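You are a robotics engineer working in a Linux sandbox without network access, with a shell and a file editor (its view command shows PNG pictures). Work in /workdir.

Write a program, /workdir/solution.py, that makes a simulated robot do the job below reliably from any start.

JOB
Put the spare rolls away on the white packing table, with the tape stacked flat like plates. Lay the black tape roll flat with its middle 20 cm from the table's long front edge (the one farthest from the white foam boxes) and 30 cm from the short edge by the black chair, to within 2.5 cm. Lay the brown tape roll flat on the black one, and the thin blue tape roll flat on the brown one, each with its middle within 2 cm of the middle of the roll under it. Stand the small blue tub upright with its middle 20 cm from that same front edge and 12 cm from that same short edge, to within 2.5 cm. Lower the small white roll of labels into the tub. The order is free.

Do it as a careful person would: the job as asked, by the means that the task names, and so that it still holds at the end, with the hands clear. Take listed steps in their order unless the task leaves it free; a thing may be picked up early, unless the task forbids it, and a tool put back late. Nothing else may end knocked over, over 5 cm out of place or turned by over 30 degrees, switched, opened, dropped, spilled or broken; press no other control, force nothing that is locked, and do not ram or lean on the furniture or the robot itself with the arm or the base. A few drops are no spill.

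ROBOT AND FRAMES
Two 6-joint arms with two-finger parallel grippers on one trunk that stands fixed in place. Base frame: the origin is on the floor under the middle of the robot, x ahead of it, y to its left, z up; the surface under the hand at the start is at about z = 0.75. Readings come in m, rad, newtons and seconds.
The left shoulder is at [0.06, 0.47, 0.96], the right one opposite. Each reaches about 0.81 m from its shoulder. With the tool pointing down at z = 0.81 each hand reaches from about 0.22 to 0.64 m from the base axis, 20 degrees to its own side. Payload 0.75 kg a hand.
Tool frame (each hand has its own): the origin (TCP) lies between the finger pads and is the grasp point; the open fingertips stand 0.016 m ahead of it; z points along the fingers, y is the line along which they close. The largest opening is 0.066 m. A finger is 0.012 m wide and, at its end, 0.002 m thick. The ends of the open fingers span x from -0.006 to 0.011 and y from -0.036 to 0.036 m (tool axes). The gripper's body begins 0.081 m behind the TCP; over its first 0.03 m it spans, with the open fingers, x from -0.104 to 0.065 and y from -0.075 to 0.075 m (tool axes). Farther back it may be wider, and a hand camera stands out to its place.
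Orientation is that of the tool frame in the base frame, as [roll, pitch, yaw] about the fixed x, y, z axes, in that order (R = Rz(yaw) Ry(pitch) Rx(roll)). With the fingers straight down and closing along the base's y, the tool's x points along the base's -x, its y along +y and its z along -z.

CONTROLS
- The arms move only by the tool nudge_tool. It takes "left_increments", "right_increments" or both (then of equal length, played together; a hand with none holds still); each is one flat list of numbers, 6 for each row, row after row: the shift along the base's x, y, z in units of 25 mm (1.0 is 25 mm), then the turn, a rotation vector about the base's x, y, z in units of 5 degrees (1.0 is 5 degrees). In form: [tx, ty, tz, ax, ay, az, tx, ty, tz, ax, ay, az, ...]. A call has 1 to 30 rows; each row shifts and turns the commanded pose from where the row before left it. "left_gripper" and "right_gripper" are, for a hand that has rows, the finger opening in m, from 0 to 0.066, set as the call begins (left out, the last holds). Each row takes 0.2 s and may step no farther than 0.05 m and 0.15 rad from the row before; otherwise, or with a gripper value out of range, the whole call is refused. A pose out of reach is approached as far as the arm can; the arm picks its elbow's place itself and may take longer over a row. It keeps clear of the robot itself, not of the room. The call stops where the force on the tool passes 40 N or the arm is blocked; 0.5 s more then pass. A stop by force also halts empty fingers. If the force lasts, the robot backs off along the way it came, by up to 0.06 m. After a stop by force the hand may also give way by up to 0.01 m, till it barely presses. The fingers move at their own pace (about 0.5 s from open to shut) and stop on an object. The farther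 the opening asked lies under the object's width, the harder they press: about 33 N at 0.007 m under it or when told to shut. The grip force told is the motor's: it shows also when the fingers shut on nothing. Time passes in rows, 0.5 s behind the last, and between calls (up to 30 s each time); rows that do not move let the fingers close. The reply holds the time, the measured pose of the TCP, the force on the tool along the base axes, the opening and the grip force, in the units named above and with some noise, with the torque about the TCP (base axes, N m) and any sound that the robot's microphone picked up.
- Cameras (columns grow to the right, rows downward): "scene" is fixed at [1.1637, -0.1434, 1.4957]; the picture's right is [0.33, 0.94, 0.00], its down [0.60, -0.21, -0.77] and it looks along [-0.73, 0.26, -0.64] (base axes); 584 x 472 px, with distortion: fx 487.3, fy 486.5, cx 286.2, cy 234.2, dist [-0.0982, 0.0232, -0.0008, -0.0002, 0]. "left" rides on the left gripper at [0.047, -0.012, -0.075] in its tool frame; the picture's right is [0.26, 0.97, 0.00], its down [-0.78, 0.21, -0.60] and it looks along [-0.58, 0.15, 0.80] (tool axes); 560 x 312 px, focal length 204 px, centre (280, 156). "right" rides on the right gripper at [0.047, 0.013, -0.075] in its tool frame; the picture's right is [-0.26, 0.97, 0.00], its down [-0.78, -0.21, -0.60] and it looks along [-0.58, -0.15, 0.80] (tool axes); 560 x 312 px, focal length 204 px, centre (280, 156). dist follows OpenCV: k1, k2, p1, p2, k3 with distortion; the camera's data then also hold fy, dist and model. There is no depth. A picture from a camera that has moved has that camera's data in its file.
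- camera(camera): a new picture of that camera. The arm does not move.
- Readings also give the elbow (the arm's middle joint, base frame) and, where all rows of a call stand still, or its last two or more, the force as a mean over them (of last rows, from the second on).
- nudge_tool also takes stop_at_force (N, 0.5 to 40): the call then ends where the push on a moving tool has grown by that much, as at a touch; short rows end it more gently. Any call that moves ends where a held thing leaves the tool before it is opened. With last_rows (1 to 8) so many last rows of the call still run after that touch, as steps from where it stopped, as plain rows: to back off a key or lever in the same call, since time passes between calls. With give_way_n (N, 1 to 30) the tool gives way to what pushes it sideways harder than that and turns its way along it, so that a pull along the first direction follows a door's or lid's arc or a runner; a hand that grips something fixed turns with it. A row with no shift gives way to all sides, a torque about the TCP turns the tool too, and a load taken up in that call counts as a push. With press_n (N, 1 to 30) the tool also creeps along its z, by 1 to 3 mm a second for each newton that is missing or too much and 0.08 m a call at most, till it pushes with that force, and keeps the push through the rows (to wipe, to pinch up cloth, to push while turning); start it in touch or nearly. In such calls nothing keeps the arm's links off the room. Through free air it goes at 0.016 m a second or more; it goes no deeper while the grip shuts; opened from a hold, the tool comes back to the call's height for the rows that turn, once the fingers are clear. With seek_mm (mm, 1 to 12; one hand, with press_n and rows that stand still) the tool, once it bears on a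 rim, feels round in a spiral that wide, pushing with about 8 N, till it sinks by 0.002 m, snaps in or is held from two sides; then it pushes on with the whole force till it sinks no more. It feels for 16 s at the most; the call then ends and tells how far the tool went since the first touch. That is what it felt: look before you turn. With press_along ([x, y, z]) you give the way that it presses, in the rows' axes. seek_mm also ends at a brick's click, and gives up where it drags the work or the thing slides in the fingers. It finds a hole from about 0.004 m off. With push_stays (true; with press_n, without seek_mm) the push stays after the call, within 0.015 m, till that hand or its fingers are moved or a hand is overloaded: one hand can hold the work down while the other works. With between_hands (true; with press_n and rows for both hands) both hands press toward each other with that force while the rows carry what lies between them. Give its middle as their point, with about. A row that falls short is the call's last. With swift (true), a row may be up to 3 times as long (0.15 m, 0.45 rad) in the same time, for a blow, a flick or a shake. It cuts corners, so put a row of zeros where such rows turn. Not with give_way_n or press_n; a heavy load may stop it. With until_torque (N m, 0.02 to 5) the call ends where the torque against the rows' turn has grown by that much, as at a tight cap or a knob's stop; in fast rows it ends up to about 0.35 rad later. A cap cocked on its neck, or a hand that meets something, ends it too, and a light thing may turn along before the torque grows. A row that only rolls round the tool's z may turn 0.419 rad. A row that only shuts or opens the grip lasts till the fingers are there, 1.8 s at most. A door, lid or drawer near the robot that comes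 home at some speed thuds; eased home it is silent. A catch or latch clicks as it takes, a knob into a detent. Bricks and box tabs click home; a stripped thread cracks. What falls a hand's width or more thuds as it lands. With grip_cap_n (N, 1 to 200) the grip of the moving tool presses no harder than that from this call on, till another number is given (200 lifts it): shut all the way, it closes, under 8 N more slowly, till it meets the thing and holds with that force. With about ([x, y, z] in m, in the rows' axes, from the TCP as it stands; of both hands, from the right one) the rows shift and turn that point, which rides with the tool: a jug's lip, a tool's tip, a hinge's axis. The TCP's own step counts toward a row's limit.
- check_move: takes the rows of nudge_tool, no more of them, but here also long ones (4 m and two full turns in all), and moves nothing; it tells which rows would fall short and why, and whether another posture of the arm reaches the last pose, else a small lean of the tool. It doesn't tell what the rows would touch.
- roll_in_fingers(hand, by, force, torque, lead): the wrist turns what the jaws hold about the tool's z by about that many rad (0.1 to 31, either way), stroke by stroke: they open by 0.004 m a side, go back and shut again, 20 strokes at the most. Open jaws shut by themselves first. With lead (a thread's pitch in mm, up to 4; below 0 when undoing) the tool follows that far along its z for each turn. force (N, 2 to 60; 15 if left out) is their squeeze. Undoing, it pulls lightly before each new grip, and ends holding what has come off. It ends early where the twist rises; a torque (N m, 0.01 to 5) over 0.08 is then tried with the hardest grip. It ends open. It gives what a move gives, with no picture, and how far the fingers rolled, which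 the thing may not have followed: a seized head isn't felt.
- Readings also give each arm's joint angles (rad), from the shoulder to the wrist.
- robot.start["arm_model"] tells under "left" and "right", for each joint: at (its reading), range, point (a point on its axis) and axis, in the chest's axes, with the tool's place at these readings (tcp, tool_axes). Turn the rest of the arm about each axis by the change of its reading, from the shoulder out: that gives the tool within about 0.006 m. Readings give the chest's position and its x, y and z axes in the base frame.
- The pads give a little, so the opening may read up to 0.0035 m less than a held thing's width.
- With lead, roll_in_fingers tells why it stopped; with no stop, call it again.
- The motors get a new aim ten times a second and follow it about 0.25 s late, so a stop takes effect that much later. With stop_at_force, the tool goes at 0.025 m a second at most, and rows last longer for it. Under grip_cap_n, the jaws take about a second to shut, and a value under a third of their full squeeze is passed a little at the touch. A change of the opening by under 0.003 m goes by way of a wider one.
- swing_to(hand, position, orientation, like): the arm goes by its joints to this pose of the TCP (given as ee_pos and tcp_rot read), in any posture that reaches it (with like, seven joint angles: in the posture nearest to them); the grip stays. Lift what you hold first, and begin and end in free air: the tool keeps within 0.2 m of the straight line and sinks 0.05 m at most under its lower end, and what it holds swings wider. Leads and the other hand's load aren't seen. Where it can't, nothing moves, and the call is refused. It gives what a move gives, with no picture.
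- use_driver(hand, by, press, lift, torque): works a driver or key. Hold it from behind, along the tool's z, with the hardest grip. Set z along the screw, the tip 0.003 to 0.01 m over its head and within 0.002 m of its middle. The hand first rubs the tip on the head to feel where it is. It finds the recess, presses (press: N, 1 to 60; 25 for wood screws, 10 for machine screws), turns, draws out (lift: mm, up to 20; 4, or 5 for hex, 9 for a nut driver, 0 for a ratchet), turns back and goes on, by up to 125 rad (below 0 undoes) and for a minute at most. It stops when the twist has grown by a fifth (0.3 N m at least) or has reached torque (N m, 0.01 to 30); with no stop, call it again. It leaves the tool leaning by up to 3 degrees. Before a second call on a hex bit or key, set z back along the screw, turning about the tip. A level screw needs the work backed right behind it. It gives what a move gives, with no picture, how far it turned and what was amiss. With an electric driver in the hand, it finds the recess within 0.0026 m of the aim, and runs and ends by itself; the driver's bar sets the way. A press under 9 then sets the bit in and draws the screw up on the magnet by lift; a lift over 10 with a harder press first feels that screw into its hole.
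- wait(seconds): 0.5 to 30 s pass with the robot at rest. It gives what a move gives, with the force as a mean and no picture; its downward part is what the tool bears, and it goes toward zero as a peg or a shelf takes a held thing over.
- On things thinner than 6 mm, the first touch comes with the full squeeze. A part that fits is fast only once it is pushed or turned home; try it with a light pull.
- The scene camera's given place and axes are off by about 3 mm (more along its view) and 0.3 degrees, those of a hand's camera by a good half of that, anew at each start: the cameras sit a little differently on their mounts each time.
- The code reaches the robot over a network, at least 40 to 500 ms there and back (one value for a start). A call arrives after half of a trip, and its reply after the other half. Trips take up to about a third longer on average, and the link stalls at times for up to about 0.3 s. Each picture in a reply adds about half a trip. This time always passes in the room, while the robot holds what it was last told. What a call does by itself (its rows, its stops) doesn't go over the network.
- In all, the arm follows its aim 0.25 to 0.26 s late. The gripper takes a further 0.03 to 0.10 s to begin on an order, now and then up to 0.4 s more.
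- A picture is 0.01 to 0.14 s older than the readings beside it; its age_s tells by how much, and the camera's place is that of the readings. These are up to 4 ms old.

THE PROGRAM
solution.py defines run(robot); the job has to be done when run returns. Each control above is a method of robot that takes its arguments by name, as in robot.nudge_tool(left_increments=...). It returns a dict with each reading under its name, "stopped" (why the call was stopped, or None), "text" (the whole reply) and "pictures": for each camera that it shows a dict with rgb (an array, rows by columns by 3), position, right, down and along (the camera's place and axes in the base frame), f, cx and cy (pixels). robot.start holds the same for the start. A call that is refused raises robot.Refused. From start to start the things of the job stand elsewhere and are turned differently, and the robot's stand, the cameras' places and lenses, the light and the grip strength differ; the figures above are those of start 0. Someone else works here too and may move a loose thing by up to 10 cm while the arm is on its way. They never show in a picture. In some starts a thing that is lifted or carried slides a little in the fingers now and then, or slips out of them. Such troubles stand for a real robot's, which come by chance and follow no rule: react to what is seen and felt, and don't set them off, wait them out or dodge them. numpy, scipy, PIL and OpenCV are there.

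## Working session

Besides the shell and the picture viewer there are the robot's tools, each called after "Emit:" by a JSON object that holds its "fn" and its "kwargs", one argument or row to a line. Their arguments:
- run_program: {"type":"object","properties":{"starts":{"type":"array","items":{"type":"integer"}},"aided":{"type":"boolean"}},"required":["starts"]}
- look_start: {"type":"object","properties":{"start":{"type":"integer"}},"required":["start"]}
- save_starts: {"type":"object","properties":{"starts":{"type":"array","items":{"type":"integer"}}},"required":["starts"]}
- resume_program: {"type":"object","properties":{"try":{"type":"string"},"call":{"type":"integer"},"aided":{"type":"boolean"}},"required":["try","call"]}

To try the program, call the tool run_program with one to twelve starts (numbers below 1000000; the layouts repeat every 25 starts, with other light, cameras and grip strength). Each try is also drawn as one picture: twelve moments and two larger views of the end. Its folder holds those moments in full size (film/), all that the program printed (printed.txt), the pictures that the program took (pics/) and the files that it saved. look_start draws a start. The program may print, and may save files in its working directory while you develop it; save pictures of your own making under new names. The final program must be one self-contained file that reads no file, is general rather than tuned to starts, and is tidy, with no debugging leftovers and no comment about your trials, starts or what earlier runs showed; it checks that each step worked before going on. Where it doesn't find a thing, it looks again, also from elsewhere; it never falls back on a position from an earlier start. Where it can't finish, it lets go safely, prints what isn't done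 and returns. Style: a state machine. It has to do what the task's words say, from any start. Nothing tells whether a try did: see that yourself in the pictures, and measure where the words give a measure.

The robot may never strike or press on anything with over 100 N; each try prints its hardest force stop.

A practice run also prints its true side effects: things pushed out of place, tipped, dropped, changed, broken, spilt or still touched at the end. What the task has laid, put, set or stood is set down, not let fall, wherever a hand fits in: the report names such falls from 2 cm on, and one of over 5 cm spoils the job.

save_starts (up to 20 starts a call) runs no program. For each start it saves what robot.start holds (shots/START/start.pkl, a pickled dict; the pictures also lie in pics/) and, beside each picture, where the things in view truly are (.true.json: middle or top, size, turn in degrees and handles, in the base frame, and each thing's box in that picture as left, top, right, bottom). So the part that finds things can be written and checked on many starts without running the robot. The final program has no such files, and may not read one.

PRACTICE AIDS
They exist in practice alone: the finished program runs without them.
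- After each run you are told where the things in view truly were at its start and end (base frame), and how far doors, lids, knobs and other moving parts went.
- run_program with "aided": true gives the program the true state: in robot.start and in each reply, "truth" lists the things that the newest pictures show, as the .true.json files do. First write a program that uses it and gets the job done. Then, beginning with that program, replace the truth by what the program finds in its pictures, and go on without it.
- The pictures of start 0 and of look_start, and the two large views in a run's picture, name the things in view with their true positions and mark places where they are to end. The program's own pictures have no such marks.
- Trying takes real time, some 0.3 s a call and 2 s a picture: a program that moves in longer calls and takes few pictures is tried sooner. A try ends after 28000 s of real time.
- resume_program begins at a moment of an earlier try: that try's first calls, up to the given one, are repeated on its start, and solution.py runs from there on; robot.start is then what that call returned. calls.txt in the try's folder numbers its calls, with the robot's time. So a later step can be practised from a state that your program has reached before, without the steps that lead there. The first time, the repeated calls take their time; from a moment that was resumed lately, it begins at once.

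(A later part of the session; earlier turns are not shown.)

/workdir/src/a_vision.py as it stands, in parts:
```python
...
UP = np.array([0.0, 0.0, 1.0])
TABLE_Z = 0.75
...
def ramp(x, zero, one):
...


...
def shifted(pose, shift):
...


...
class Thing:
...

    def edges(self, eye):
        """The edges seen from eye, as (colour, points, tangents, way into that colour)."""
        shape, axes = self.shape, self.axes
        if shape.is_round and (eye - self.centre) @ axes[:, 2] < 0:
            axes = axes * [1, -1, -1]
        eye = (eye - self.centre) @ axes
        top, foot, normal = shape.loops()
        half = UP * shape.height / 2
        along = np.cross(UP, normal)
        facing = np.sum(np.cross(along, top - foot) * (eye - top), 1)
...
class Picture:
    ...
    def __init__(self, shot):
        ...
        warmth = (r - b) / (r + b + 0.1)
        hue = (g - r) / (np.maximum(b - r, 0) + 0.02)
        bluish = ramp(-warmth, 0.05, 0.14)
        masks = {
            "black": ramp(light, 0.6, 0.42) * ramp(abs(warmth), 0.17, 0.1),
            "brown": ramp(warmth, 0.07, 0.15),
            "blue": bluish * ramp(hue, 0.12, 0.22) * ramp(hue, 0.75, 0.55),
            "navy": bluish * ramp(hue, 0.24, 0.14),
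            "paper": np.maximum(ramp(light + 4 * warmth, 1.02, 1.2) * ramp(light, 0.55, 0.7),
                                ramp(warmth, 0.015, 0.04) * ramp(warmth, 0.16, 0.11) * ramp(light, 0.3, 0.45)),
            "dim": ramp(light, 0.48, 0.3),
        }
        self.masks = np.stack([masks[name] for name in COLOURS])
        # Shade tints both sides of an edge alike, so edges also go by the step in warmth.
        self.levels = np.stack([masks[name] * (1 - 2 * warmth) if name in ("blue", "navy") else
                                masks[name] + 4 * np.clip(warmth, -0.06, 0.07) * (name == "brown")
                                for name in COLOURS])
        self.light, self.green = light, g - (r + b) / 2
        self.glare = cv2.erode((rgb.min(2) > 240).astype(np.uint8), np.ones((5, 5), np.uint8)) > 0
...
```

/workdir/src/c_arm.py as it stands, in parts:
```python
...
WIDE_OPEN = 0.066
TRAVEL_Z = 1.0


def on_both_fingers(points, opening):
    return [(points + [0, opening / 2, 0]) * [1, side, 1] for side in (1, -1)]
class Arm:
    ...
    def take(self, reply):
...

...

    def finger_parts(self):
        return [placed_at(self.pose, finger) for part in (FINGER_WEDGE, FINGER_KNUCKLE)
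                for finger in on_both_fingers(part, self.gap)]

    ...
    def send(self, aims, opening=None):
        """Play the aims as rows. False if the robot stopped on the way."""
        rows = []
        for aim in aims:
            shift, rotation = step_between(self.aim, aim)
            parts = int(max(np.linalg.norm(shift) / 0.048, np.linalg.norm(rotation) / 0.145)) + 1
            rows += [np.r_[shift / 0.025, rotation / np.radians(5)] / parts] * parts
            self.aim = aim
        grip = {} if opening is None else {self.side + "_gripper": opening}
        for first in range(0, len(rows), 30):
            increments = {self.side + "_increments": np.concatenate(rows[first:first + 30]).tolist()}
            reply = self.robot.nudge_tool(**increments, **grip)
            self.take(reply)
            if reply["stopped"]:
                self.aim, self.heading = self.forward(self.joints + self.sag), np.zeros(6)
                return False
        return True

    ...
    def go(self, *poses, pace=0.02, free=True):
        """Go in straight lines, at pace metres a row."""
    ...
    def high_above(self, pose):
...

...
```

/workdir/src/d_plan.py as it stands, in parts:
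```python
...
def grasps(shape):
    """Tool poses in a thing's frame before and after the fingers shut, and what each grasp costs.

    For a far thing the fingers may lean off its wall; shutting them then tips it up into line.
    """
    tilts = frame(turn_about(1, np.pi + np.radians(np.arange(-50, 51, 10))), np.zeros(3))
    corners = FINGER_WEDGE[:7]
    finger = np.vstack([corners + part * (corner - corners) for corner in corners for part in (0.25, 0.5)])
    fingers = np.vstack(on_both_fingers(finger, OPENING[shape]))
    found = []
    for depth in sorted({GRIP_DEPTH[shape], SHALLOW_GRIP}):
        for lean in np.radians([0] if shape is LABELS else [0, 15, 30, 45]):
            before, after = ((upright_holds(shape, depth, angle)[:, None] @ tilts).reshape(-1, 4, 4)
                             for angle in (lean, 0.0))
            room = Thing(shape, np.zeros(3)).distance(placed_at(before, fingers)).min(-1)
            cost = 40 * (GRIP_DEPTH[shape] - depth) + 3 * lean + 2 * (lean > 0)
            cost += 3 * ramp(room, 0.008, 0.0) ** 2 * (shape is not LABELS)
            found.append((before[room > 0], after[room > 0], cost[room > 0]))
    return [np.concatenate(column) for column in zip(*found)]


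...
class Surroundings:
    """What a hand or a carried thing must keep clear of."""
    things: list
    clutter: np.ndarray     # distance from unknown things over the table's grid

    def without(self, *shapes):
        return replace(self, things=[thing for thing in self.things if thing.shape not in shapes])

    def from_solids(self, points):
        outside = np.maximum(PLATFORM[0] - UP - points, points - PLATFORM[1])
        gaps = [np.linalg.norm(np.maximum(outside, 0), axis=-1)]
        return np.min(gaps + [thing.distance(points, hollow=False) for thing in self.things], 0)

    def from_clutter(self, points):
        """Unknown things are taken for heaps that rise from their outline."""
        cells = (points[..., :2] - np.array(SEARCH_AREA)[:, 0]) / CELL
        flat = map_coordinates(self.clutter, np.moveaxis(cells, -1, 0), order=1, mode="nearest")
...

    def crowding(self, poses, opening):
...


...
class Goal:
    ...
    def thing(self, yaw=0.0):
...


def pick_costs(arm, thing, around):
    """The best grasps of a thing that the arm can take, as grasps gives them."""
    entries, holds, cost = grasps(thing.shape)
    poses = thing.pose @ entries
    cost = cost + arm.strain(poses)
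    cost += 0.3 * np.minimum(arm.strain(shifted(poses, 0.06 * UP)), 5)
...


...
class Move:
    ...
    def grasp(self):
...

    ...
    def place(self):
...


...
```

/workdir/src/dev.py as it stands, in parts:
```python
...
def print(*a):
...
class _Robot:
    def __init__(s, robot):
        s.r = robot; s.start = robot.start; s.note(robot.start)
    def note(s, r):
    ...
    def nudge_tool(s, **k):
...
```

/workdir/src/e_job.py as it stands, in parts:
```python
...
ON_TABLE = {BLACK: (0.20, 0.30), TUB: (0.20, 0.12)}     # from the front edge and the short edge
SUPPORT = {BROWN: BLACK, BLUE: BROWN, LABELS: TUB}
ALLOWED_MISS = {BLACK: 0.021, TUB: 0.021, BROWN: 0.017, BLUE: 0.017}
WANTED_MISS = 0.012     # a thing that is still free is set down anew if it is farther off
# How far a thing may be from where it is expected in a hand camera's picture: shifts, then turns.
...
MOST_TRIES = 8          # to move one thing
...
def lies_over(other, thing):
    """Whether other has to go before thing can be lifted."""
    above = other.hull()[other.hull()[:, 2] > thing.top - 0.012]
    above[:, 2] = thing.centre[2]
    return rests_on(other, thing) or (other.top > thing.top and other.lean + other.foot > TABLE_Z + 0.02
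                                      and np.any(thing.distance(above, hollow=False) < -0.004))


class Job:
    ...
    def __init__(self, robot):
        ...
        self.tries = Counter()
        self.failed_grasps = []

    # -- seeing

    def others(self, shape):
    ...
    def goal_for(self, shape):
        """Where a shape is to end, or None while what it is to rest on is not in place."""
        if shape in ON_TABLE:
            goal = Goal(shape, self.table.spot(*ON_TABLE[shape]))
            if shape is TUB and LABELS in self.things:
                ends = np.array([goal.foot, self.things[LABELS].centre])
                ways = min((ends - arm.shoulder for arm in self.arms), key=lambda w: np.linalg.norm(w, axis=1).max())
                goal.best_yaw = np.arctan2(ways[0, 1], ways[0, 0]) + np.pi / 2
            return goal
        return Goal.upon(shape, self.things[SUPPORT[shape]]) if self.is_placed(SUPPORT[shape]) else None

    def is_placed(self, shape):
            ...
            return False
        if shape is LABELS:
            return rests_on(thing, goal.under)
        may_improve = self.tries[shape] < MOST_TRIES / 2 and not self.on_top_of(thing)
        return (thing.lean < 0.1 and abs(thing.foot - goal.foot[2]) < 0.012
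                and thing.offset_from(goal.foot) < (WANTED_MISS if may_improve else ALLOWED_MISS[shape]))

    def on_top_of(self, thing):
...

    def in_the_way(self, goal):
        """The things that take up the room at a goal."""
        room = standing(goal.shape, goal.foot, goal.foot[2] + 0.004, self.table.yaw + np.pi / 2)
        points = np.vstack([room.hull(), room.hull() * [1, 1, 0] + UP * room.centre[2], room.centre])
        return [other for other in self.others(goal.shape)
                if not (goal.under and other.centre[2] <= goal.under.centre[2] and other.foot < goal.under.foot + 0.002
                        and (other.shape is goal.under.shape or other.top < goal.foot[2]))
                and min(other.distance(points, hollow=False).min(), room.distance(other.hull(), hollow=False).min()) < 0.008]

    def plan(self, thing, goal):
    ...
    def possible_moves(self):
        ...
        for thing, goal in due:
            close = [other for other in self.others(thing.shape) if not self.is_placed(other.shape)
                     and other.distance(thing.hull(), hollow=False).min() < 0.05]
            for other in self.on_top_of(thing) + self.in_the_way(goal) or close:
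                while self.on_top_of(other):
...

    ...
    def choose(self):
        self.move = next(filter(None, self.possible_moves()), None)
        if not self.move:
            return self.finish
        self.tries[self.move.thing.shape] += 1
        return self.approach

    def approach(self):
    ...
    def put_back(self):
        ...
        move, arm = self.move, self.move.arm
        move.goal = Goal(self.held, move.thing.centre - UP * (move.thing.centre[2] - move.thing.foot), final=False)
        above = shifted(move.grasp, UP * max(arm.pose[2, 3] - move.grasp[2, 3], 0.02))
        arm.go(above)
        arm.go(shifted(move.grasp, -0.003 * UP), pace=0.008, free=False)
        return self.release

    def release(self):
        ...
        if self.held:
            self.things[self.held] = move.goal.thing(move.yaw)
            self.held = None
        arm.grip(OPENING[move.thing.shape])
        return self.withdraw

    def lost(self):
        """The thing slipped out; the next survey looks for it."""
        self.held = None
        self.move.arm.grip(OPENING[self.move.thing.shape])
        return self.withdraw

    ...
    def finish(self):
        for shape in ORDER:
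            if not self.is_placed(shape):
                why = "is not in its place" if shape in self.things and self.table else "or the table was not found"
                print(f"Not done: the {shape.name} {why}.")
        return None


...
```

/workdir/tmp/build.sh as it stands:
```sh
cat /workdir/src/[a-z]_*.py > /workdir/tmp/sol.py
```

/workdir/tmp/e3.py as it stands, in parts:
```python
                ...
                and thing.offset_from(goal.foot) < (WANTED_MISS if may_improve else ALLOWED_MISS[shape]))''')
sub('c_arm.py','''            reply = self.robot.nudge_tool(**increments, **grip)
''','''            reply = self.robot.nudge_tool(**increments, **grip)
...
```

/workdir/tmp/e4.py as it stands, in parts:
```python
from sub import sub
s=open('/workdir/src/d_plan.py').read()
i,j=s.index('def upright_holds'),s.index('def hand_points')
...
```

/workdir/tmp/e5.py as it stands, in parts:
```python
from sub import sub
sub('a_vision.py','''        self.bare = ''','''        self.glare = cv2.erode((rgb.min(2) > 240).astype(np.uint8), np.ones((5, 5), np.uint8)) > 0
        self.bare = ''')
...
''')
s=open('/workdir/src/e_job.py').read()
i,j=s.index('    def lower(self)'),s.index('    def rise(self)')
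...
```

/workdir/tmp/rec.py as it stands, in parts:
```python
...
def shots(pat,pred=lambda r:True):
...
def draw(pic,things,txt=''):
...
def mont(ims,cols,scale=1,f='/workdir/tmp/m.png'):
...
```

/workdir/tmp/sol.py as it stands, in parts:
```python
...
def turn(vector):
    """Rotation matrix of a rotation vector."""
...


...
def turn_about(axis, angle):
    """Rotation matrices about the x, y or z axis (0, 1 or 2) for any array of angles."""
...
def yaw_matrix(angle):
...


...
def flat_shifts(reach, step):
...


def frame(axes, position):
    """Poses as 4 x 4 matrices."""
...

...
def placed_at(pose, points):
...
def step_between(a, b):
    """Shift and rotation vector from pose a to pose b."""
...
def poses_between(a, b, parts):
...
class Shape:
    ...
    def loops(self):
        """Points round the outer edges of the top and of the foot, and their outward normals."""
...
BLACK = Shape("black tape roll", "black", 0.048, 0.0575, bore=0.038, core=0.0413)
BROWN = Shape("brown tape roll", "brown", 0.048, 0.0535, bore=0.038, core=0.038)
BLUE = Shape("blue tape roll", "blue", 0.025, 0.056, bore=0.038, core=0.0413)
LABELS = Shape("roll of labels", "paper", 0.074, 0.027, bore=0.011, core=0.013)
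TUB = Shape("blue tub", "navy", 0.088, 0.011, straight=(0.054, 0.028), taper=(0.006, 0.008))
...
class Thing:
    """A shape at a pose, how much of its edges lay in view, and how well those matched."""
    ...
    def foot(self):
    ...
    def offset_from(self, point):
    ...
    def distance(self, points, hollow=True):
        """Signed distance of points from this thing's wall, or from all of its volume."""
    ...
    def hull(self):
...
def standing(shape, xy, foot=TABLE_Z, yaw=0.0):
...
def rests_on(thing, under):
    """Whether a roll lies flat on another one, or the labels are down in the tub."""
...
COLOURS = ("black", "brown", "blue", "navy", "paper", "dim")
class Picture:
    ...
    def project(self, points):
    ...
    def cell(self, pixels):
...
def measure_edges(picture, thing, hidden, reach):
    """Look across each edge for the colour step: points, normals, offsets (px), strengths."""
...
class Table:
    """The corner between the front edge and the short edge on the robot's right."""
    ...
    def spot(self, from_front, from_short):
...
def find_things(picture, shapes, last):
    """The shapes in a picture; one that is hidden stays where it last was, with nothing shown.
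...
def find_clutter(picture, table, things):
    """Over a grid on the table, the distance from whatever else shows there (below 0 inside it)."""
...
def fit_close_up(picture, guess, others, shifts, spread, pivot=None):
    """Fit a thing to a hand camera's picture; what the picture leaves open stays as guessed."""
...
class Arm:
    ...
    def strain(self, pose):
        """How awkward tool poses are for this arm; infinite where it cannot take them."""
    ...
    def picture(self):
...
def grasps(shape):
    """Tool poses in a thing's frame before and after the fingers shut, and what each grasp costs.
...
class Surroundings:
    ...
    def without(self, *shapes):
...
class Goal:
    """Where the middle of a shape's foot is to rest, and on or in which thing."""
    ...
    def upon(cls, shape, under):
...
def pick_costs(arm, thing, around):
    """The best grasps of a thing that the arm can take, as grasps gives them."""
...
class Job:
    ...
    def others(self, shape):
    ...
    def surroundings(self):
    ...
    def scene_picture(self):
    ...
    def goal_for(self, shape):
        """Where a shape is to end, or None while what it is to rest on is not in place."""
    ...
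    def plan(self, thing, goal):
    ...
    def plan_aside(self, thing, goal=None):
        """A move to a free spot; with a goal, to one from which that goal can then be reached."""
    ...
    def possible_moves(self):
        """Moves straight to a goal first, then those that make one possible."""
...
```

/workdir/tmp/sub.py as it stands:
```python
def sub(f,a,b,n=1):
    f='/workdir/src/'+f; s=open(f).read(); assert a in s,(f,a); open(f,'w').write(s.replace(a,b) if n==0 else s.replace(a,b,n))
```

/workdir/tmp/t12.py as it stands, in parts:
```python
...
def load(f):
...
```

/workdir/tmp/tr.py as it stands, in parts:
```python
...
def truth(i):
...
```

View /workdir/tmp/m.png

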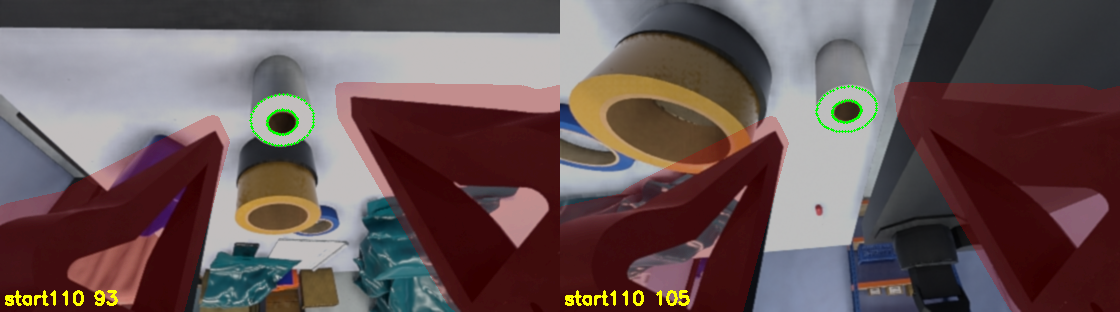

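```bash
cd /workdir/tmp && cat > t25.py <<'E'
from rec import *
for r,job in shots('009_start110',lambda r:r['n'] in (93,105)):
    arm=job.move.arm; p=arm.picture(); k=job.things[S.LABELS]
    f=S.fit_close_up(p,k,job.others(S.LABELS),S.flat_shifts(.02,.004),S.RESTING)
    rgb=cv2.imdecode(r['shot']['rgb'],1)
    pts=S.placed_at(f.pose,S.LABELS.loops()[2][::8]*0.02+S.UP*.037); v,u=p.cell(p.project(pts)); print(rgb[v,u].tolist(), p.masks[4][v,u], p.glare[v,u])
    pts=S.placed_at(f.pose,S.LABELS.loops()[2][::8]*0.033+S.UP*.037); v,u=p.cell(p.project(pts)); print(rgb[v,u].tolist(), p.masks[4][v,u])
    c,pt,n,off,st,seen=S.measure_edges(p,f,p.hidden,2)
    for cc in np.unique(c): print(S.COLOURS[cc], np.round(st[c==cc],1), seen[c==cc].astype(int))
E
python t25.py
```

```text
[[254, 254, 254], [255, 255, 255], [255, 255, 255], [254, 254, 255], [255, 255, 255], [255, 255, 255], [255, 255, 255]] [0.1 0.2 0.2 0.1 0.2 0.2 0.2] [ True  True  True  True  True  True  True]
[[48, 50, 56], [208, 215, 228], [235, 243, 254], [177, 181, 182], [128, 135, 148], [240, 245, 254], [45, 48, 52]] [0. 0. 0. 0. 0. 0. 0.]
brown [1.  1.  1.  1.  1.  1.  1.  1.  1.  1.  1.  1.  1.  1.  1.  1.  1.  1.  1.  1.  1.  1.  1.  1.  1.  1.  1.  0.9 1.  1.  1.  1.  1.  1.  1.  1.  1.  1.  1.  1.  1.  1.  1.  1.  1.  1.  1.  1.  1.
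 1.  1.  1.  1.  1.  1.  1. ] [1 1 1 1 1 1 1 1 1 1 1 1 1 1 1 1 1 1 1 1 1 1 1 1 1 1 1 1 1 1 1 1 1 1 1 1 1 1 1 1 1 1 1 1 1 1 1 1 1 1 1 1 1 1 1 1]
paper [0.3 0.2 0.2 0.2 0.2 0.2 0.1 0.2 0.1 0.  0.2 0.1 0.1 0.1 0.1 0.1 0.1 0.2 0.1 0.2 0.2 0.2 0.2 0.2 0.2 0.  0.2 0.1 0.1 0.2 0.2 0.1 0.1 0.1 0.1 0.  0.2 0.1 0.2 0.2 0.2 0.1 0.1 0.1 0.1 0.2 0.2 0.1 0.1
 0.  0.2 0.2 0.1 0.2 0.  0.1] [1 1 1 1 1 1 1 1 1 1 1 1 1 1 1 1 1 1 1 1 1 1 1 1 1 1 1 1 1 1 1 1 1 1 1 1 1 1 1 1 1 0 0 1 1 1 1 1 1 1 1 1 1 1 1 1]
[[255, 255, 255], [255, 255, 255], [255, 255, 255], [255, 255, 255], [255, 254, 254], [254, 254, 254], [255, 255, 255]] [0. 0. 0. 0. 0. 0. 0.] [ True  True  True  True  True  True  True]
[[255, 255, 255], [255, 255, 255], [255, 254, 255], [211, 218, 230], [199, 205, 217], [191, 192, 192], [159, 161, 166]] [0. 0. 0. 0. 0. 0. 0.]
brown [1. 1. 1. 1. 1. 1. 1. 1. 1. 1. 1. 1. 1. 1. 1. 1. 1. 1. 1. 1. 1. 1. 1. 1. 1. 1. 1. 1. 1. 1. 1. 1. 1. 1. 1. 1. 1. 1. 1. 1. 1. 1. 1. 1. 1. 1. 1. 1. 1. 1. 1. 1. 1. 1. 1. 1.] [1 1 1 1 1 1 1 1 1 1 1 1 1 1 1 1 1 1 1 1 1 1 1 1 1 1 1 1 1 1 1 1 1 1 1 1 1 1 1 1 1 1 1 1 1 1 1 1 1 1 1 1 1 1 1 1]
paper [0. 0. 0. 0. 0. 0. 0. 0. 0. 0. 0. 0. 0. 0. 0. 0. 0. 0. 0. 0. 0. 0. 0. 0. 0. 0. 0. 0. 0. 0. 0. 0. 0. 0. 0. 0. 0. 0. 0. 0. 0. 0. 0. 0. 0. 0. 0. 0. 0. 0. 0. 0. 0. 0. 0. 0.] [0 0 0 0 0 0 0 0 0 0 0 0 0 0 0 0 0 0 0 0 0 0 0 1 1 1 1 1 1 1 1 1 1 1 1 1 1 1 1 1 1 1 1 1 1 1 1 1 1 1 1 1 1 1 0 0]
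```

```bash
cd /workdir/tmp && python - <<'E'
from sub import sub
sub('a_vision.py','''            "paper": np.maximum(ramp(light + 4 * warmth, 1.02, 1.2) * ramp(light, 0.55, 0.7),
                                ramp(warmth, 0.015, 0.04) * ramp(warmth, 0.16, 0.11) * ramp(light, 0.3, 0.45)),
''','''            "paper": np.max([ramp(light + 4 * warmth, 1.02, 1.2) * ramp(light, 0.55, 0.7),
                             ramp(warmth, 0.015, 0.04) * ramp(warmth, 0.16, 0.11) * ramp(light, 0.3, 0.45),
                             ramp(rgb.min(2), 240, 250)], 0),
''')
E
sh build.sh; python t23.py '009_start110'; cat t14.py t19.py
```

```text
009_start110 93 descend roll of labels off [-3.5  5.9 -0. ] q 0.89 [0.25, 0.088, 0.787]
009_start110 105 descend roll of labels off [-3.5  5.9 -0. ] q 0.82 [0.25, 0.088, 0.787]
# quality of true vs decoy poses in hand pictures (descend + hold)
from rec import *
import sys,collections
rng=np.random.default_rng(0)
res=collections.defaultdict(list); bad=[]
for r,job in shots(sys.argv[1],lambda r:r['cam']!='scene' and r['state']=='descend'):
    arm=job.move.arm; sh=job.move.thing.shape; k=job.things[sh]; tr=np.array(r['truth'][sh.name]['centre'])
    if np.linalg.norm(k.centre-tr)>0.02: continue
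    p=job.look(arm) if not arm.nsight else arm.picture()
    oth=job.others(sh)
    f=S.fit_close_up(p,k,oth,S.flat_shifts(.02,.004),S.RESTING)
    ahead=arm.miss(job.move.grasp)@job.move.grasp[:3,2]
    st='far' if ahead>.075 else 'mid' if ahead>.015 else 'at'
    a=rng.uniform(0,6.3); d=k.moved(np.eye(3),k.centre,rng.uniform(.04,.08)*np.array([np.cos(a),np.sin(a),0]))
    g=S.fit_close_up(p,d,oth,S.flat_shifts(.02,.004),S.RESTING)
    res[sh.colour,st].append((f.quality,g.quality if g.offset_from(d.centre)<.02 else 0,np.linalg.norm(f.centre-k.centre)*1000))
    bad.append((f.quality,draw(p,[f],f"{r['run'][4:]} {r['n']} {st} {f.quality:.2f}")))
for key in sorted(res):
    a=np.array(res[key]); print(key,len(a),'true min/10%%/med %.2f %.2f %.2f'%(a[:,0].min(),np.percentile(a[:,0],10),np.median(a[:,0])),'decoy max/med %.2f %.2f'%(a[:,1].max(),np.median(a[:,1])),'move med/max %.1f %.1f'%(np.median(a[:,2]),a[:,2].max()))
bad.sort(key=lambda b:b[0]); mont([b[1] for b in bad[:9]],3,.75)
# scene-camera errors relative to the rings' common error, survey shots
from rec import *
import sys,collections
E=collections.defaultdict(list)
for r,job in shots(sys.argv[1],lambda r:r['cam']=='scene' and r['state']=='survey' and r['things']):
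    p=job.scene_picture(); F=S.find_things(p,S.SHAPES,job.things)
    d={s:(t.centre-r['truth'][s.name]['centre'])*1000 for s,t in F.items()}
    m=np.median([d[s] for s in d if s is not S.TUB],0)
    for s in S.SHAPES:
        if s not in F: print('missing',r['run'],r['n'],s.name)
        else: E[s.colour].append((np.linalg.norm(d[s]-m),F[s].quality,F[s].shown))
        if s in F and np.linalg.norm(d[s]-m)>6: print(r['run'],r['n'],s.name,d[s]-m,round(F[s].quality,2))
for k,a in E.items():
    a=np.array(a); print(k,len(a),'err med/90/max',np.percentile(a[:,0],[50,90,100]),'q min/10/med',np.percentile(a[:,1],[0,10,50]).round(2).tolist(),'shown min',a[:,2].min().round(2))
```

```bash
cd /workdir/tmp && time python t14.py '0[01][089]_start*'
```

```text
('black', 'at') 21 true min/10%/med 0.67 0.76 0.86 decoy max/med 0.31 0.08 move med/max 2.2 4.0
('black', 'far') 23 true min/10%/med 0.67 0.79 0.90 decoy max/med 0.08 0.04 move med/max 1.5 4.5
('black', 'mid') 21 true min/10%/med 0.83 0.86 0.91 decoy max/med 0.12 0.03 move med/max 2.4 4.5
('blue', 'at') 27 true min/10%/med 0.74 0.82 0.88 decoy max/med 0.19 0.05 move med/max 0.9 3.0
('blue', 'far') 31 true min/10%/med 0.79 0.83 0.90 decoy max/med 0.10 0.03 move med/max 1.6 8.7
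('blue', 'mid') 30 true min/10%/med 0.73 0.78 0.89 decoy max/med 0.09 0.04 move med/max 1.1 7.7
('brown', 'at') 23 true min/10%/med 0.69 0.71 0.76 decoy max/med 0.09 0.04 move med/max 1.4 3.5
('brown', 'far') 24 true min/10%/med 0.71 0.86 0.89 decoy max/med 0.08 0.02 move med/max 2.2 10.9
('brown', 'mid') 23 true min/10%/med 0.70 0.85 0.90 decoy max/med 0.07 0.03 move med/max 2.0 4.1
('navy', 'at') 25 true min/10%/med 0.43 0.52 0.81 decoy max/med 0.47 0.05 move med/max 2.6 10.1
('navy', 'far') 25 true min/10%/med 0.34 0.50 0.88 decoy max/med 0.37 0.03 move med/max 2.5 8.3
('navy', 'mid') 24 true min/10%/med 0.71 0.77 0.86 decoy max/med 0.11 0.03 move med/max 2.3 11.3
('paper', 'at') 22 true min/10%/med 0.43 0.80 0.88 decoy max/med 0.20 0.02 move med/max 1.5 2.7
('paper', 'far') 25 true min/10%/med 0.80 0.88 0.93 decoy max/med 0.08 0.02 move med/max 2.6 12.3
('paper', 'mid') 22 true min/10%/med 0.73 0.86 0.94 decoy max/med 0.08 0.03 move med/max 1.5 2.7
real	1m5.896s
user	1m5.548s
sys	0m0.503s
```

View /workdir/tmp/m.png

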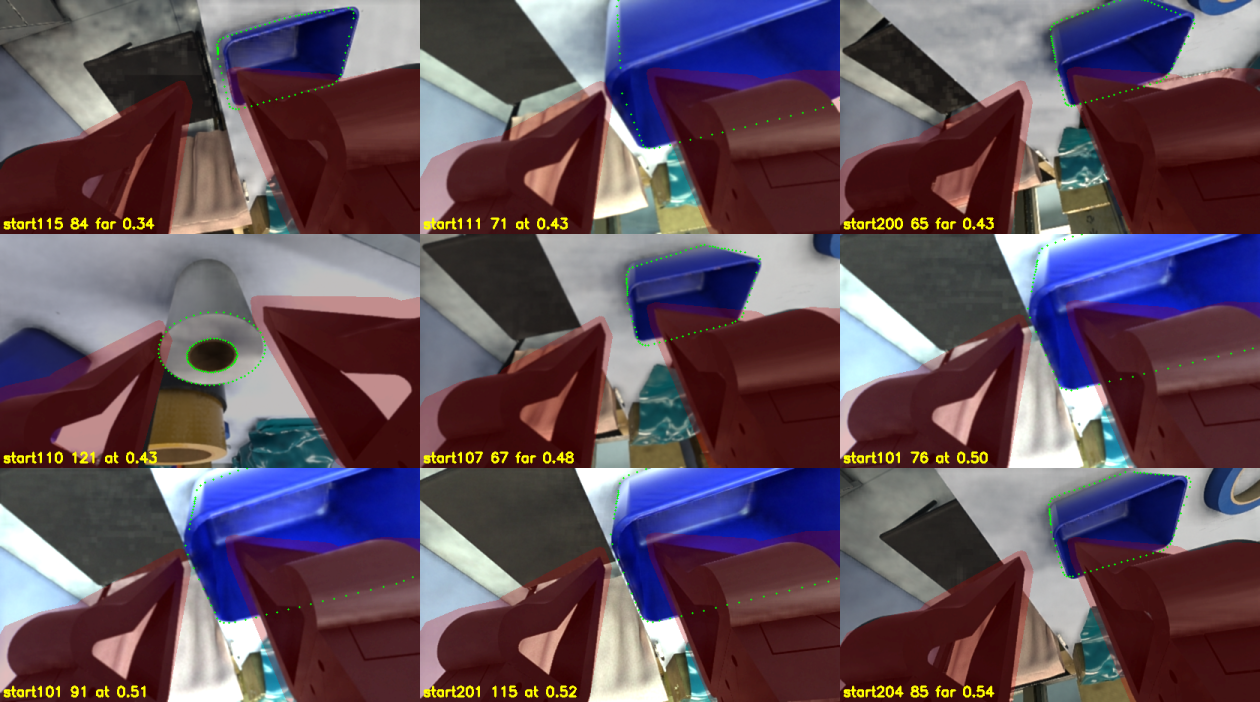

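```bash
cd /workdir/tmp && cat > t26.py <<'E'
from rec import *
for r,job in shots('010_start204',lambda r:r['n'] in (134,)):
    p=job.scene_picture(); job.things=S.find_things(p,S.SHAPES,job.things); job.clutter=S.find_clutter(p,job.table,job.things.values())
    t=job.things[S.LABELS]; print(t.centre*1000,t.axes[:,2].round(2).tolist(),job.things[S.TUB].centre*1000,job.things[S.TUB].axes[:,0].round(2).tolist())
    for pose in (t,replace(t,axes=t.axes*[1,-1,-1])):
        for arm in job.arms:
            e,h,c=S.pick_costs(arm,pose,job.surroundings().without(S.LABELS)); print(arm.side,len(c),c[:3])
            en,_,_=S.grasps(S.LABELS); P=pose.pose@en; print(' reach',np.isfinite(arm.strain(P)).sum())
    print(job.plan(t,job.goal_for(S.LABELS)), job.plan_aside(t))
    mont([draw(p,job.things.values())[100:400,100:500]],1,2)
E
python t26.py
```

```text
[456.9 -81.3 776.9] [-0.8, -0.6, 0.0] [ 390.6 -142.5  794. ] [-0.62, 0.78, 0.0]
left 0 []
 reach 0
right 0 []
 reach 10
left 0 []
 reach 0
right 0 []
 reach 0
None None
```

View /workdir/tmp/m.png

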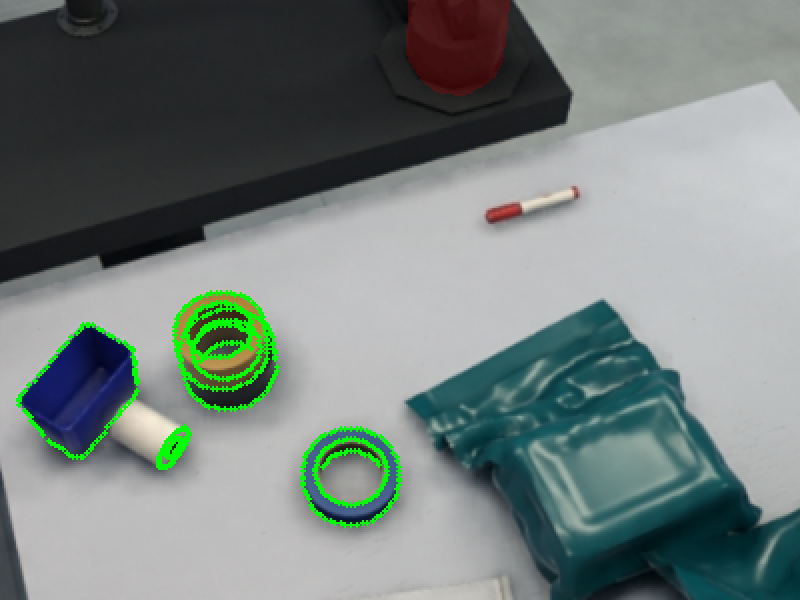

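```bash
cd /workdir/tmp && python - <<'E'
from sub import sub
sub('d_plan.py','''    tilts = frame(turn_about(1, np.pi + np.radians(np.arange(-50, 51, 10))), np.zeros(3))
''','''    widest = 80 if shape is LABELS else 50
    tilts = frame(turn_about(1, np.pi + np.radians(np.arange(-widest, widest + 1, 10))), np.zeros(3))
''')
E
sh build.sh; cat > t27.py <<'E'
from rec import *
import time
rng=np.random.default_rng(1)
for r,job in shots('010_start204',lambda r:r['n'] in (134,)):
    p=job.scene_picture(); job.things=S.find_things(p,S.SHAPES,job.things); job.clutter=S.find_clutter(p,job.table,job.things.values())
    t=job.things[S.LABELS]; n=0; ok=0
    while n<30:
        if n:
            t=S.Thing(S.LABELS,np.array([rng.uniform(.24,.56),rng.uniform(-.24,.15),.777]),S.yaw_matrix(rng.uniform(0,6.3))@S.turn([0,np.pi/2,0]),.8,1)
            if min(o.distance(np.vstack([t.hull(),t.centre]),hollow=False).min() for o in job.others(S.LABELS))<0: continue
        job.things[S.LABELS]=t; n+=1; t0=time.time()
        m=next(filter(None,job.possible_moves() if 0 else [job.plan(t,job.goal_for(S.LABELS)) or job.plan_aside(t,job.goal_for(S.LABELS))]),None)
        ok+=bool(m)
        print(t.centre[:2]*1000,round(np.degrees(np.arctan2(t.axes[1,2],t.axes[0,2]))%180), m and (m.arm.side,m.goal.final,round(m.cost,1),round(np.degrees(np.arccos(-m.grasp[2,2]))),round(np.degrees(np.arccos(-m.place[2,2])))),'%.1fs'%(time.time()-t0))
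    print(ok,n)
E
python t27.py
```

```text
[456.9 -81.3] 37 None 0.3s
[ 543.6 -118.4] 153 ('right', False, np.float64(7.6), 10, 80) 0.2s
[504.9 -80.4] 18 None 0.2s
[248.8  53.9] 14 None 0.4s
[ 305.1 -137.7] 91 ('right', False, np.float64(7.8), 40, 50) 0.2s
[329.7 -50.8] 174 ('right', False, np.float64(5.6), 30, 60) 0.3s
[488.5  -0.9] 151 None 0.2s
[252.7 -33.9] 166 None 0.4s
[260.   10.1] 128 ('right', False, np.float64(6.6), 33, 60) 0.4s
[287.3  79.7] 67 ('left', False, np.float64(7.8), 42, 50) 0.3s
[ 491.9 -165.3] 110 ('right', False, np.float64(3.0), 50, 40) 0.3s
[ 301.2 -208.2] 129 ('right', False, np.float64(4.9), 40, 50) 0.3s
[ 327.7 -237.2] 53 ('right', False, np.float64(5.4), 25, 70) 0.2s
[470.4  85.9] 102 ('left', False, np.float64(5.7), 40, 50) 0.4s
[308.9   9.3] 111 None 0.3s
[ 548.4 -181.3] 174 None 0.3s
[526.3 -75.1] 33 None 0.2s
[247.8  22.6] 152 None 0.4s
[ 506.  -215.5] 118 ('right', False, np.float64(4.7), 50, 40) 0.2s
[ 241.9 -137.6] 152 ('right', False, np.float64(8.1), 18, 80) 0.5s
[273.9   6.9] 137 None 0.3s
[517.5   6.5] 112 ('right', False, np.float64(6.7), 42, 50) 0.2s
[ 558.8 -145.1] 93 ('right', False, np.float64(4.5), 50, 40) 0.2s
[ 263.4 -139.5] 95 ('right', False, np.float64(5.1), 42, 50) 0.3s
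[ 275.1 -160.7] 102 ('right', False, np.float64(5.5), 52, 40) 0.3s
[483.   -7.2] 151 None 0.2s
[460.7 -44.9] 28 None 0.3s
[486. -35.] 54 None 0.3s
[548.8 -83.4] 107 ('right', False, np.float64(5.8), 42, 50) 0.2s
[ 511.  -191.5] 85 ('right', False, np.float64(4.6), 52, 40) 0.2s
17 30
```

```bash
cd /workdir/tmp && cat t24.py; cat ../runs/009_start110/printed.txt | head -30; cat > t28.py <<'E'
from rec import *
import json
rows=[]
for f in sorted(glob.glob('/workdir/runs/0[01][089]_start*/shots.pkl')):
    D=pickle.load(open(f,'rb')); r=D['shots'][-1]; st=D['start']['truth']
    s=[t for t in st if 'strip' in t['name']]
    if not s: print(f,'no strip',[t['name'] for t in st]); continue
    top=np.array(s[0].get('top') or s[0]['centre']); cor=top[:2]+[-.135,-.607]
    tr={k:np.array(v['centre']) for k,v in r['truth'].items()}
    th={t[0]:t[1] for t in r['things']}
    err=np.median([th[k][:2]-tr[k][:2] for k in th],0)
    b=tr[S.BLACK.name][:2]-cor-[.2,.3]; t=tr[S.TUB.name][:2]-cor-[.2,.12]
    tb=S.Table(*r['table']); g=tb.spot(.2,.3)[:2]-err-cor-[.2,.3]; g2=tb.spot(.2,.12)[:2]-err-cor-[.2,.12]
    rows.append(np.r_[g,g2,b,t,(tr[S.BROWN.name]-tr[S.BLACK.name])[:2],(tr[S.BLUE.name]-tr[S.BROWN.name])[:2]]*1000); print(f[14:26],rows[-1].round(0))
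print(np.mean(rows,0),np.std(rows,0))
E
python t28.py
```

```text
from rec import *
import sys
prev=None
for r,job in shots(sys.argv[1],lambda r:r['state'] in('check_rest','survey','align')):
    if r['state']=='align' and r['cam']!='scene': al=(job.held,job.in_hand().centre-r['truth'][job.held.name]['centre'])
    if r['state']=='check_rest':
        p=job.scene_picture(); m=job.move; s=S.fit_near(p,m.goal.thing(),job.others(job.held),.025)
        prev=(r,job.held,job.in_hand().centre,s,m.goal.foot)
    elif r['state']=='survey' and prev:
        q,sh,ih,s,foot=prev; prev=None
        F=S.find_things(job.scene_picture(),S.SHAPES,job.things); t0,t1=(np.array(x['truth'][sh.name]['centre']) for x in (q,r)); cam=F[sh].centre-t1
        f=lambda v:'%5.1f %5.1f'%tuple(v[:2]*1000)
        print(r['run'][4:],sh.colour[:4].ljust(5),'align est',f(al[1]-cam),'| hand-goal',f(ih-foot),'| true-hand',f(t0+cam-ih),'| release',f(t1-t0),'| scene err',f(s.centre-t0-cam),'q%.2f s%.2f'%(s.quality,s.shown))
008_start100 [ 7.  2.  7.  2.  8.  1. 19.  4.  3.  4.  0. -1.]
008_start101 [ 6. -2.  6. -2.  9. -2.  7.  3.  0.  1.  1. -1.]
008_start102 [ 9.  2.  8.  2.  9.  3.  9.  0.  1. -1.  3.  0.]
008_start104 [ 6. -0.  7. -0.  9. -1.  7.  0.  1. -1.  1. -1.]
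008_start105 [ 8. -0.  9. -0.  9. -2. 11.  0.  3.  2.  3. -3.]
008_start106 [ 7.  3.  7.  3.  5.  2.  8. -2.  1. -5.  0. -3.]
008_start107 [6. 3. 8. 4. 8. 3. 7. 2. 0. 2. 1. 1.]
008_start108 [  6.   1.   6.   1.   4.   0.   6.   4.   3.  -3. 186.  79.]
009_start108 [ 7.  2.  7.  2.  8.  0. 10.  1.  2. -3.  1. -1.]
009_start110 [ 5. -0.  5. -0.  2. -3.  0.  4.  2. -1.  1. -3.]
009_start111 [ 7. -1.  7. -1. 14.  6.  8. -5.  2. -3.  3.  0.]
009_start112 [ 6. -1.  7. -1.  7. -3. 10. -4.  1. -1.  0. -2.]
009_start113 [ 9.  3. 10.  3.  6.  4. 11. -0.  2. -2.  3.  0.]
009_start114 [ 7.  0.  8.  0.  4.  1.  5.  4.  0.  0.  2. -1.]
009_start115 [ 8.  4.  8.  4. 18.  2. 17.  4.  4. -4.  3.  0.]
009_start116 [ 8.  1.  8.  1. 13.  0.  8.  6.  0.  3.  5.  0.]
010_start200 [ 7.  3.  7.  3.  8.  7. 13. 11.  3. -1.  0.  0.]
010_start201 [11.  1. 12.  1. 18.  4. 11. -2.  4.  5.  6. -2.]
010_start202 [10.  3. 11.  3. 14.  4. 14.  2. -1.  0.  4.  1.]
010_start204 [ 8.  0.  8.  0. 10.  0. 10.  1.  1. -5.  4. -1.]
010_start205 [ 8.  0.  9.  0. 13.  0. 12.  8.  0.  0.  2. -2.]
[ 7.4  1.1  7.9  1.1  9.3  1.2  9.7  2.   1.5 -0.6 10.9  2.9] [ 1.5  1.6  1.5  1.6  4.2  2.7  4.   3.7  1.4  2.7 39.2 17.1]
```

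```bash
cd /workdir/tmp && python - <<'E'
from sub import sub
# arm: refused calls
sub('c_arm.py','''        """Play the aims as rows. False if the robot stopped on the way."""
        rows = []
        for aim in aims:
            shift, rotation = step_between(self.aim, aim)
            parts = int(max(np.linalg.norm(shift) / 0.048, np.linalg.norm(rotation) / 0.145)) + 1
            rows += [np.r_[shift / 0.025, rotation / np.radians(5)] / parts] * parts
            self.aim = aim
        grip = {} if opening is None else {self.side + "_gripper": opening}
        for first in range(0, len(rows), 30):
            increments = {self.side + "_increments": np.concatenate(rows[first:first + 30]).tolist()}
            reply = self.robot.nudge_tool(**increments, **grip)
            self.take(reply)
''','''        """Play the aims as rows. False if the robot refused them or stopped on the way."""
        poses = [self.aim]
        for aim in aims:
            shift, rotation = step_between(poses[-1], aim)
            parts = int(max(np.linalg.norm(shift) / 0.048, np.linalg.norm(rotation) / 0.145)) + 1
            poses += list(poses_between(poses[-1], aim, np.arange(1, parts + 1) / parts))
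        grip = {} if opening is None else {self.side + "_gripper": opening}
        for first in range(0, len(poses) - 1, ROWS_PER_CALL):
            part = poses[first:first + ROWS_PER_CALL + 1]
            rows = np.array(list(map(step_between, part, part[1:]))) / ROW_UNITS
            try:
                reply = self.robot.nudge_tool(**{self.side + "_increments": rows.ravel().tolist()}, **grip)
            except self.robot.Refused:
                return False
            self.take(reply)
            self.aim = part[-1]
''')
sub('c_arm.py','''TRAVEL_Z = 1.0
''','''TRAVEL_Z = 1.0
ROW_UNITS = np.array([[0.025], [np.radians(5)]])
ROWS_PER_CALL = 30
''')
sub('dev.py','s.r = robot; s.start = robot.start;','s.r = robot; s.Refused = robot.Refused; s.start = robot.start;')
# planner: fingers may reach into what a thing rests in
sub('d_plan.py','''    clutter: np.ndarray     # distance from unknown things over the table's grid
''','''    clutter: np.ndarray     # distance from unknown things over the table's grid
    entered: tuple = ()     # the shapes that the fingers may reach into
''')
sub('d_plan.py','''        return np.min(gaps + [thing.distance(points, hollow=False) for thing in self.things], 0)
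''','''        gaps += [thing.distance(points, hollow=thing.shape in self.entered) for thing in self.things]
        return np.min(gaps, 0)
''')
sub('d_plan.py','''    entries, holds, cost = grasps(thing.shape)
    poses = thing.pose @ entries
''','''    around = replace(around, entered=tuple(other.shape for other in around.things if rests_on(thing, other)))
    entries, holds, cost = grasps(thing.shape)
    poses = thing.pose @ entries
''')
# job
sub('e_job.py','''ALLOWED_MISS = {BLACK: 0.021, TUB: 0.021, BROWN: 0.017, BLUE: 0.017}
''','''ALLOWED_MISS = 0.017
''')
sub('e_job.py','''        self.failed_grasps = []
''','''        self.failed_grasps = []
        self.fallen = set()     # the shapes that slipped out and were not set down since
        self.exacting = True    # whether a thing that lies just well enough is still moved
''')
sub('e_job.py','''        if shape is LABELS:
            return rests_on(thing, goal.under)
        may_improve = self.tries[shape] < MOST_TRIES / 2 and not self.on_top_of(thing)
        return (thing.lean < 0.1 and abs(thing.foot - goal.foot[2]) < 0.012
                and thing.offset_from(goal.foot) < (WANTED_MISS if may_improve else ALLOWED_MISS[shape]))
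''','''        may_improve = self.exacting and self.tries[shape] < MOST_TRIES / 2 and not self.on_top_of(thing)
        if may_improve and shape in self.fallen:
            return False
        if shape is LABELS:
            return rests_on(thing, goal.under)
        return (thing.lean < 0.1 and abs(thing.foot - goal.foot[2]) < 0.012
                and thing.offset_from(goal.foot) < (WANTED_MISS if may_improve else ALLOWED_MISS))
''')
sub('e_job.py','''        if not self.move:
            return self.finish
        self.tries[self.move.thing.shape] += 1
        return self.approach
''','''        if self.move:
            self.tries[self.move.thing.shape] += 1
            return self.approach
        if self.exacting:
            self.exacting = False
            return self.choose
        return self.finish
''')
sub('e_job.py','''            self.things[self.held] = move.goal.thing(move.yaw)
''','''            self.things[self.held] = move.goal.thing(move.yaw)
            self.fallen.discard(self.held)
''')
sub('e_job.py','''        """The thing slipped out; the next survey looks for it."""
''','''        """The thing slipped out; the next survey looks for it."""
        self.fallen.add(self.held)
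''')
sub('e_job.py','''            if not self.is_placed(shape):
                why = "is not in its place" if shape in self.things and self.table else "or the table was not found"
                print(f"Not done: the {shape.name} {why}.")
''','''            if not self.table:
                print(f"Not done: the {shape.name} has no place, as the table's edges were not found.")
            elif shape not in self.things:
                print(f"Not done: the {shape.name} was not found.")
            elif not self.is_placed(shape):
                print(f"Not done: the {shape.name} is not in its place.")
            elif shape in self.fallen:
                print(f"Not done: the {shape.name} fell into its place and could not be set down anew.")
''')
E
sh build.sh && python -c "import sol"; cat > t29.py <<'E'
from rec import *
# label inside the tub at several offsets: can it be planned?
for r,job in shots('009_start11[0-3]',lambda r:r['state']=='survey' and r['cam']=='scene' and len(r['things'])==5):
    if not job.is_placed(S.LABELS) or not job.is_placed(S.TUB): continue
    if getattr(S,'_d',None)==r['run']: continue
    S._d=r['run']; tub=job.things[S.TUB]; job.fallen.add(S.LABELS); out=[]
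    for d in (0,.004,.008,.012,.016,.02,.028):
        t=S.standing(S.LABELS,tub.centre+d*tub.axes[:,0]+.002*tub.axes[:,1],.754); job.things[S.LABELS]=t
        m=job.plan(t,job.goal_for(S.LABELS)); out.append(m and (round(float(m.cost),1),round(np.degrees(np.arccos(-m.grasp[2,2]))),round(m.entry[2,3]*1000)))
    print(r['run'],out)
E
python t29.py
```

```text
009_start110 [(1.3, 0, 25), (1.5, 0, 25), (2.3, 10, 34), (6.0, 20, 34), None, None, None]
009_start111 [(1.3, 0, 25), (1.6, 0, 25), (2.3, 10, 34), (2.5, 10, 34), None, None, None]
009_start112 [(1.6, 0, 25), (1.9, 0, 25), (2.5, 20, 34), (2.9, 20, 34), (5.4, 30, 34), None, None]
009_start113 [(1.7, 0, 25), (2.0, 0, 25), (2.5, 20, 34), (3.1, 20, 34), None, None, None]
```

```bash
cd /workdir/tmp && python - <<'E'
from sub import sub
sub('e_job.py','''    """Whether other has to go before thing can be lifted."""
    above = other.hull()[other.hull()[:, 2] > thing.top - 0.012]
    above[:, 2] = thing.centre[2]
    return rests_on(other, thing) or (other.top > thing.top and other.lean + other.foot > TABLE_Z + 0.02
                                      and np.any(thing.distance(above, hollow=False) < -0.004))
''','''    """Whether other rests or leans on thing, and so has to go before thing can be lifted."""
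    raised = other.top > thing.top and (other.lean > 0.02 or other.foot > TABLE_Z + 0.02)
    overhang = other.hull()[other.hull()[:, 2] > thing.top - 0.012]
    overhang[:, 2] = thing.centre[2]
    return rests_on(other, thing) or (raised and np.any(thing.distance(overhang, hollow=False) < -0.004))
''')
sub('e_job.py','''        if shape in ON_TABLE:
            goal = Goal(shape, self.table.spot(*ON_TABLE[shape]))
            if shape is TUB and LABELS in self.things:
                ends = np.array([goal.foot, self.things[LABELS].centre])
                ways = min((ends - arm.shoulder for arm in self.arms), key=lambda w: np.linalg.norm(w, axis=1).max())
                goal.best_yaw = np.arctan2(ways[0, 1], ways[0, 0]) + np.pi / 2
            return goal
        return Goal.upon(shape, self.things[SUPPORT[shape]]) if self.is_placed(SUPPORT[shape]) else None
''','''        if shape in SUPPORT:
            under = SUPPORT[shape]
            return Goal.upon(shape, self.things[under]) if self.is_placed(under) else None
        goal = Goal(shape, self.table.spot(*ON_TABLE[shape]))
        if shape is TUB and LABELS in self.things:
            ends = np.array([goal.foot, self.things[LABELS].centre])
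            bringer = min(self.arms, key=lambda arm: np.linalg.norm(ends - arm.shoulder, axis=1).max())
            goal.best_yaw = bringer.crosswise(goal.foot)
        return goal
''')
sub('c_arm.py','''    def finger_parts(self):
''','''    def crosswise(self, point):
        """The yaw of a line through point that lies square to the arm."""
        x, y, _ = point - self.shoulder
        return np.arctan2(y, x) + np.pi / 2

    def finger_parts(self):
''')
sub('e_job.py','''        """The things that take up the room at a goal."""
        room = standing(goal.shape, goal.foot, goal.foot[2] + 0.004, self.table.yaw + np.pi / 2)
        points = np.vstack([room.hull(), room.hull() * [1, 1, 0] + UP * room.centre[2], room.centre])
        return [other for other in self.others(goal.shape)
                if not (goal.under and other.centre[2] <= goal.under.centre[2] and other.foot < goal.under.foot + 0.002
                        and (other.shape is goal.under.shape or other.top < goal.foot[2]))
                and min(other.distance(points, hollow=False).min(), room.distance(other.hull(), hollow=False).min()) < 0.008]
''','''        """The things that take up the room at a goal, other than the one that is to bear it."""
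        room = goal.thing(self.table.yaw + np.pi / 2)
        bearer = goal.under.shape if goal.under else None
        return [other for other in self.others(goal.shape)
                if other.shape is not bearer and room.gap_to(other) < 0.008]
''')
sub('a_vision.py','''    def edges(self, eye):
''','''    def gap_to(self, other):
        """The distance between two things; below 0 where they overlap."""
        return min(a.distance(np.vstack([b.hull(), b.centre]), hollow=False).min()
                   for a, b in ((self, other), (other, self)))

    def edges(self, eye):
''')
sub('e_job.py','''            close = [other for other in self.others(thing.shape) if not self.is_placed(other.shape)
                     and other.distance(thing.hull(), hollow=False).min() < 0.05]
''','''            close = [other for other in self.others(thing.shape)
                     if not self.is_placed(other.shape) and other.gap_to(thing) < 0.05]
''')
sub('e_job.py','''        move.goal = Goal(self.held, move.thing.centre - UP * (move.thing.centre[2] - move.thing.foot), final=False)
        above = shifted(move.grasp, UP * max(arm.pose[2, 3] - move.grasp[2, 3], 0.02))
        arm.go(above)
        arm.go(shifted(move.grasp, -0.003 * UP), pace=0.008, free=False)
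''','''        move.goal = Goal(self.held, np.r_[move.thing.centre[:2], move.thing.foot], final=False)
        origin = move.thing.pose @ move.hold
        arm.go(arm.high_above(arm.pose), arm.high_above(origin), shifted(origin, 0.02 * UP))
        arm.go(shifted(origin, -0.004 * UP), pace=0.008, free=False)
''')
E
sh build.sh && python -c "import sol"; cat tr.py; python - <<'E'
import json,glob
from tr import *
out={}
for i in range(25):
    t=truth(i); b=t['duct tape'] if isinstance(t,dict) else [x for x in t if x['name']=='duct tape'][0]
    out[tuple(b['centre'][:2])]=i
print(out)
E
```

```text
import json,pickle,numpy as np
def truth(i):
    T={}
    for c in ['scene','left','right']:
        for t in json.load(open(f'/workdir/shots/{i}/pics/000_{c}.true.json'))['things']: T.setdefault(t['name'],t)
    return T
def start(i): return pickle.load(open(f'/workdir/shots/{i}/start.pkl','rb'))
{(0.32, 0.118): 0, (0.27, 0.158): 1, (0.301, 0.14): 2, (0.325, 0.25): 3, (0.276, 0.186): 4, (0.317, 0.122): 5, (0.311, 0.3): 6, (0.287, 0.176): 7, (0.249, 0.19): 8, (0.264, 0.3): 9, (0.269, 0.224): 10, (0.253, 0.23): 11, (0.318, 0.274): 12, (0.269, 0.309): 13, (0.283, 0.24): 14, (0.309, 0.232): 15, (0.315, 0.119): 16, (0.382, 0.184): 17, (0.34, 0.184): 18, (0.279, 0.118): 19, (0.267, 0.15): 20, (0.291, 0.279): 21, (0.325, 0.2): 22, (0.318, 0.2): 23, (0.271, 0.25): 24}
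```

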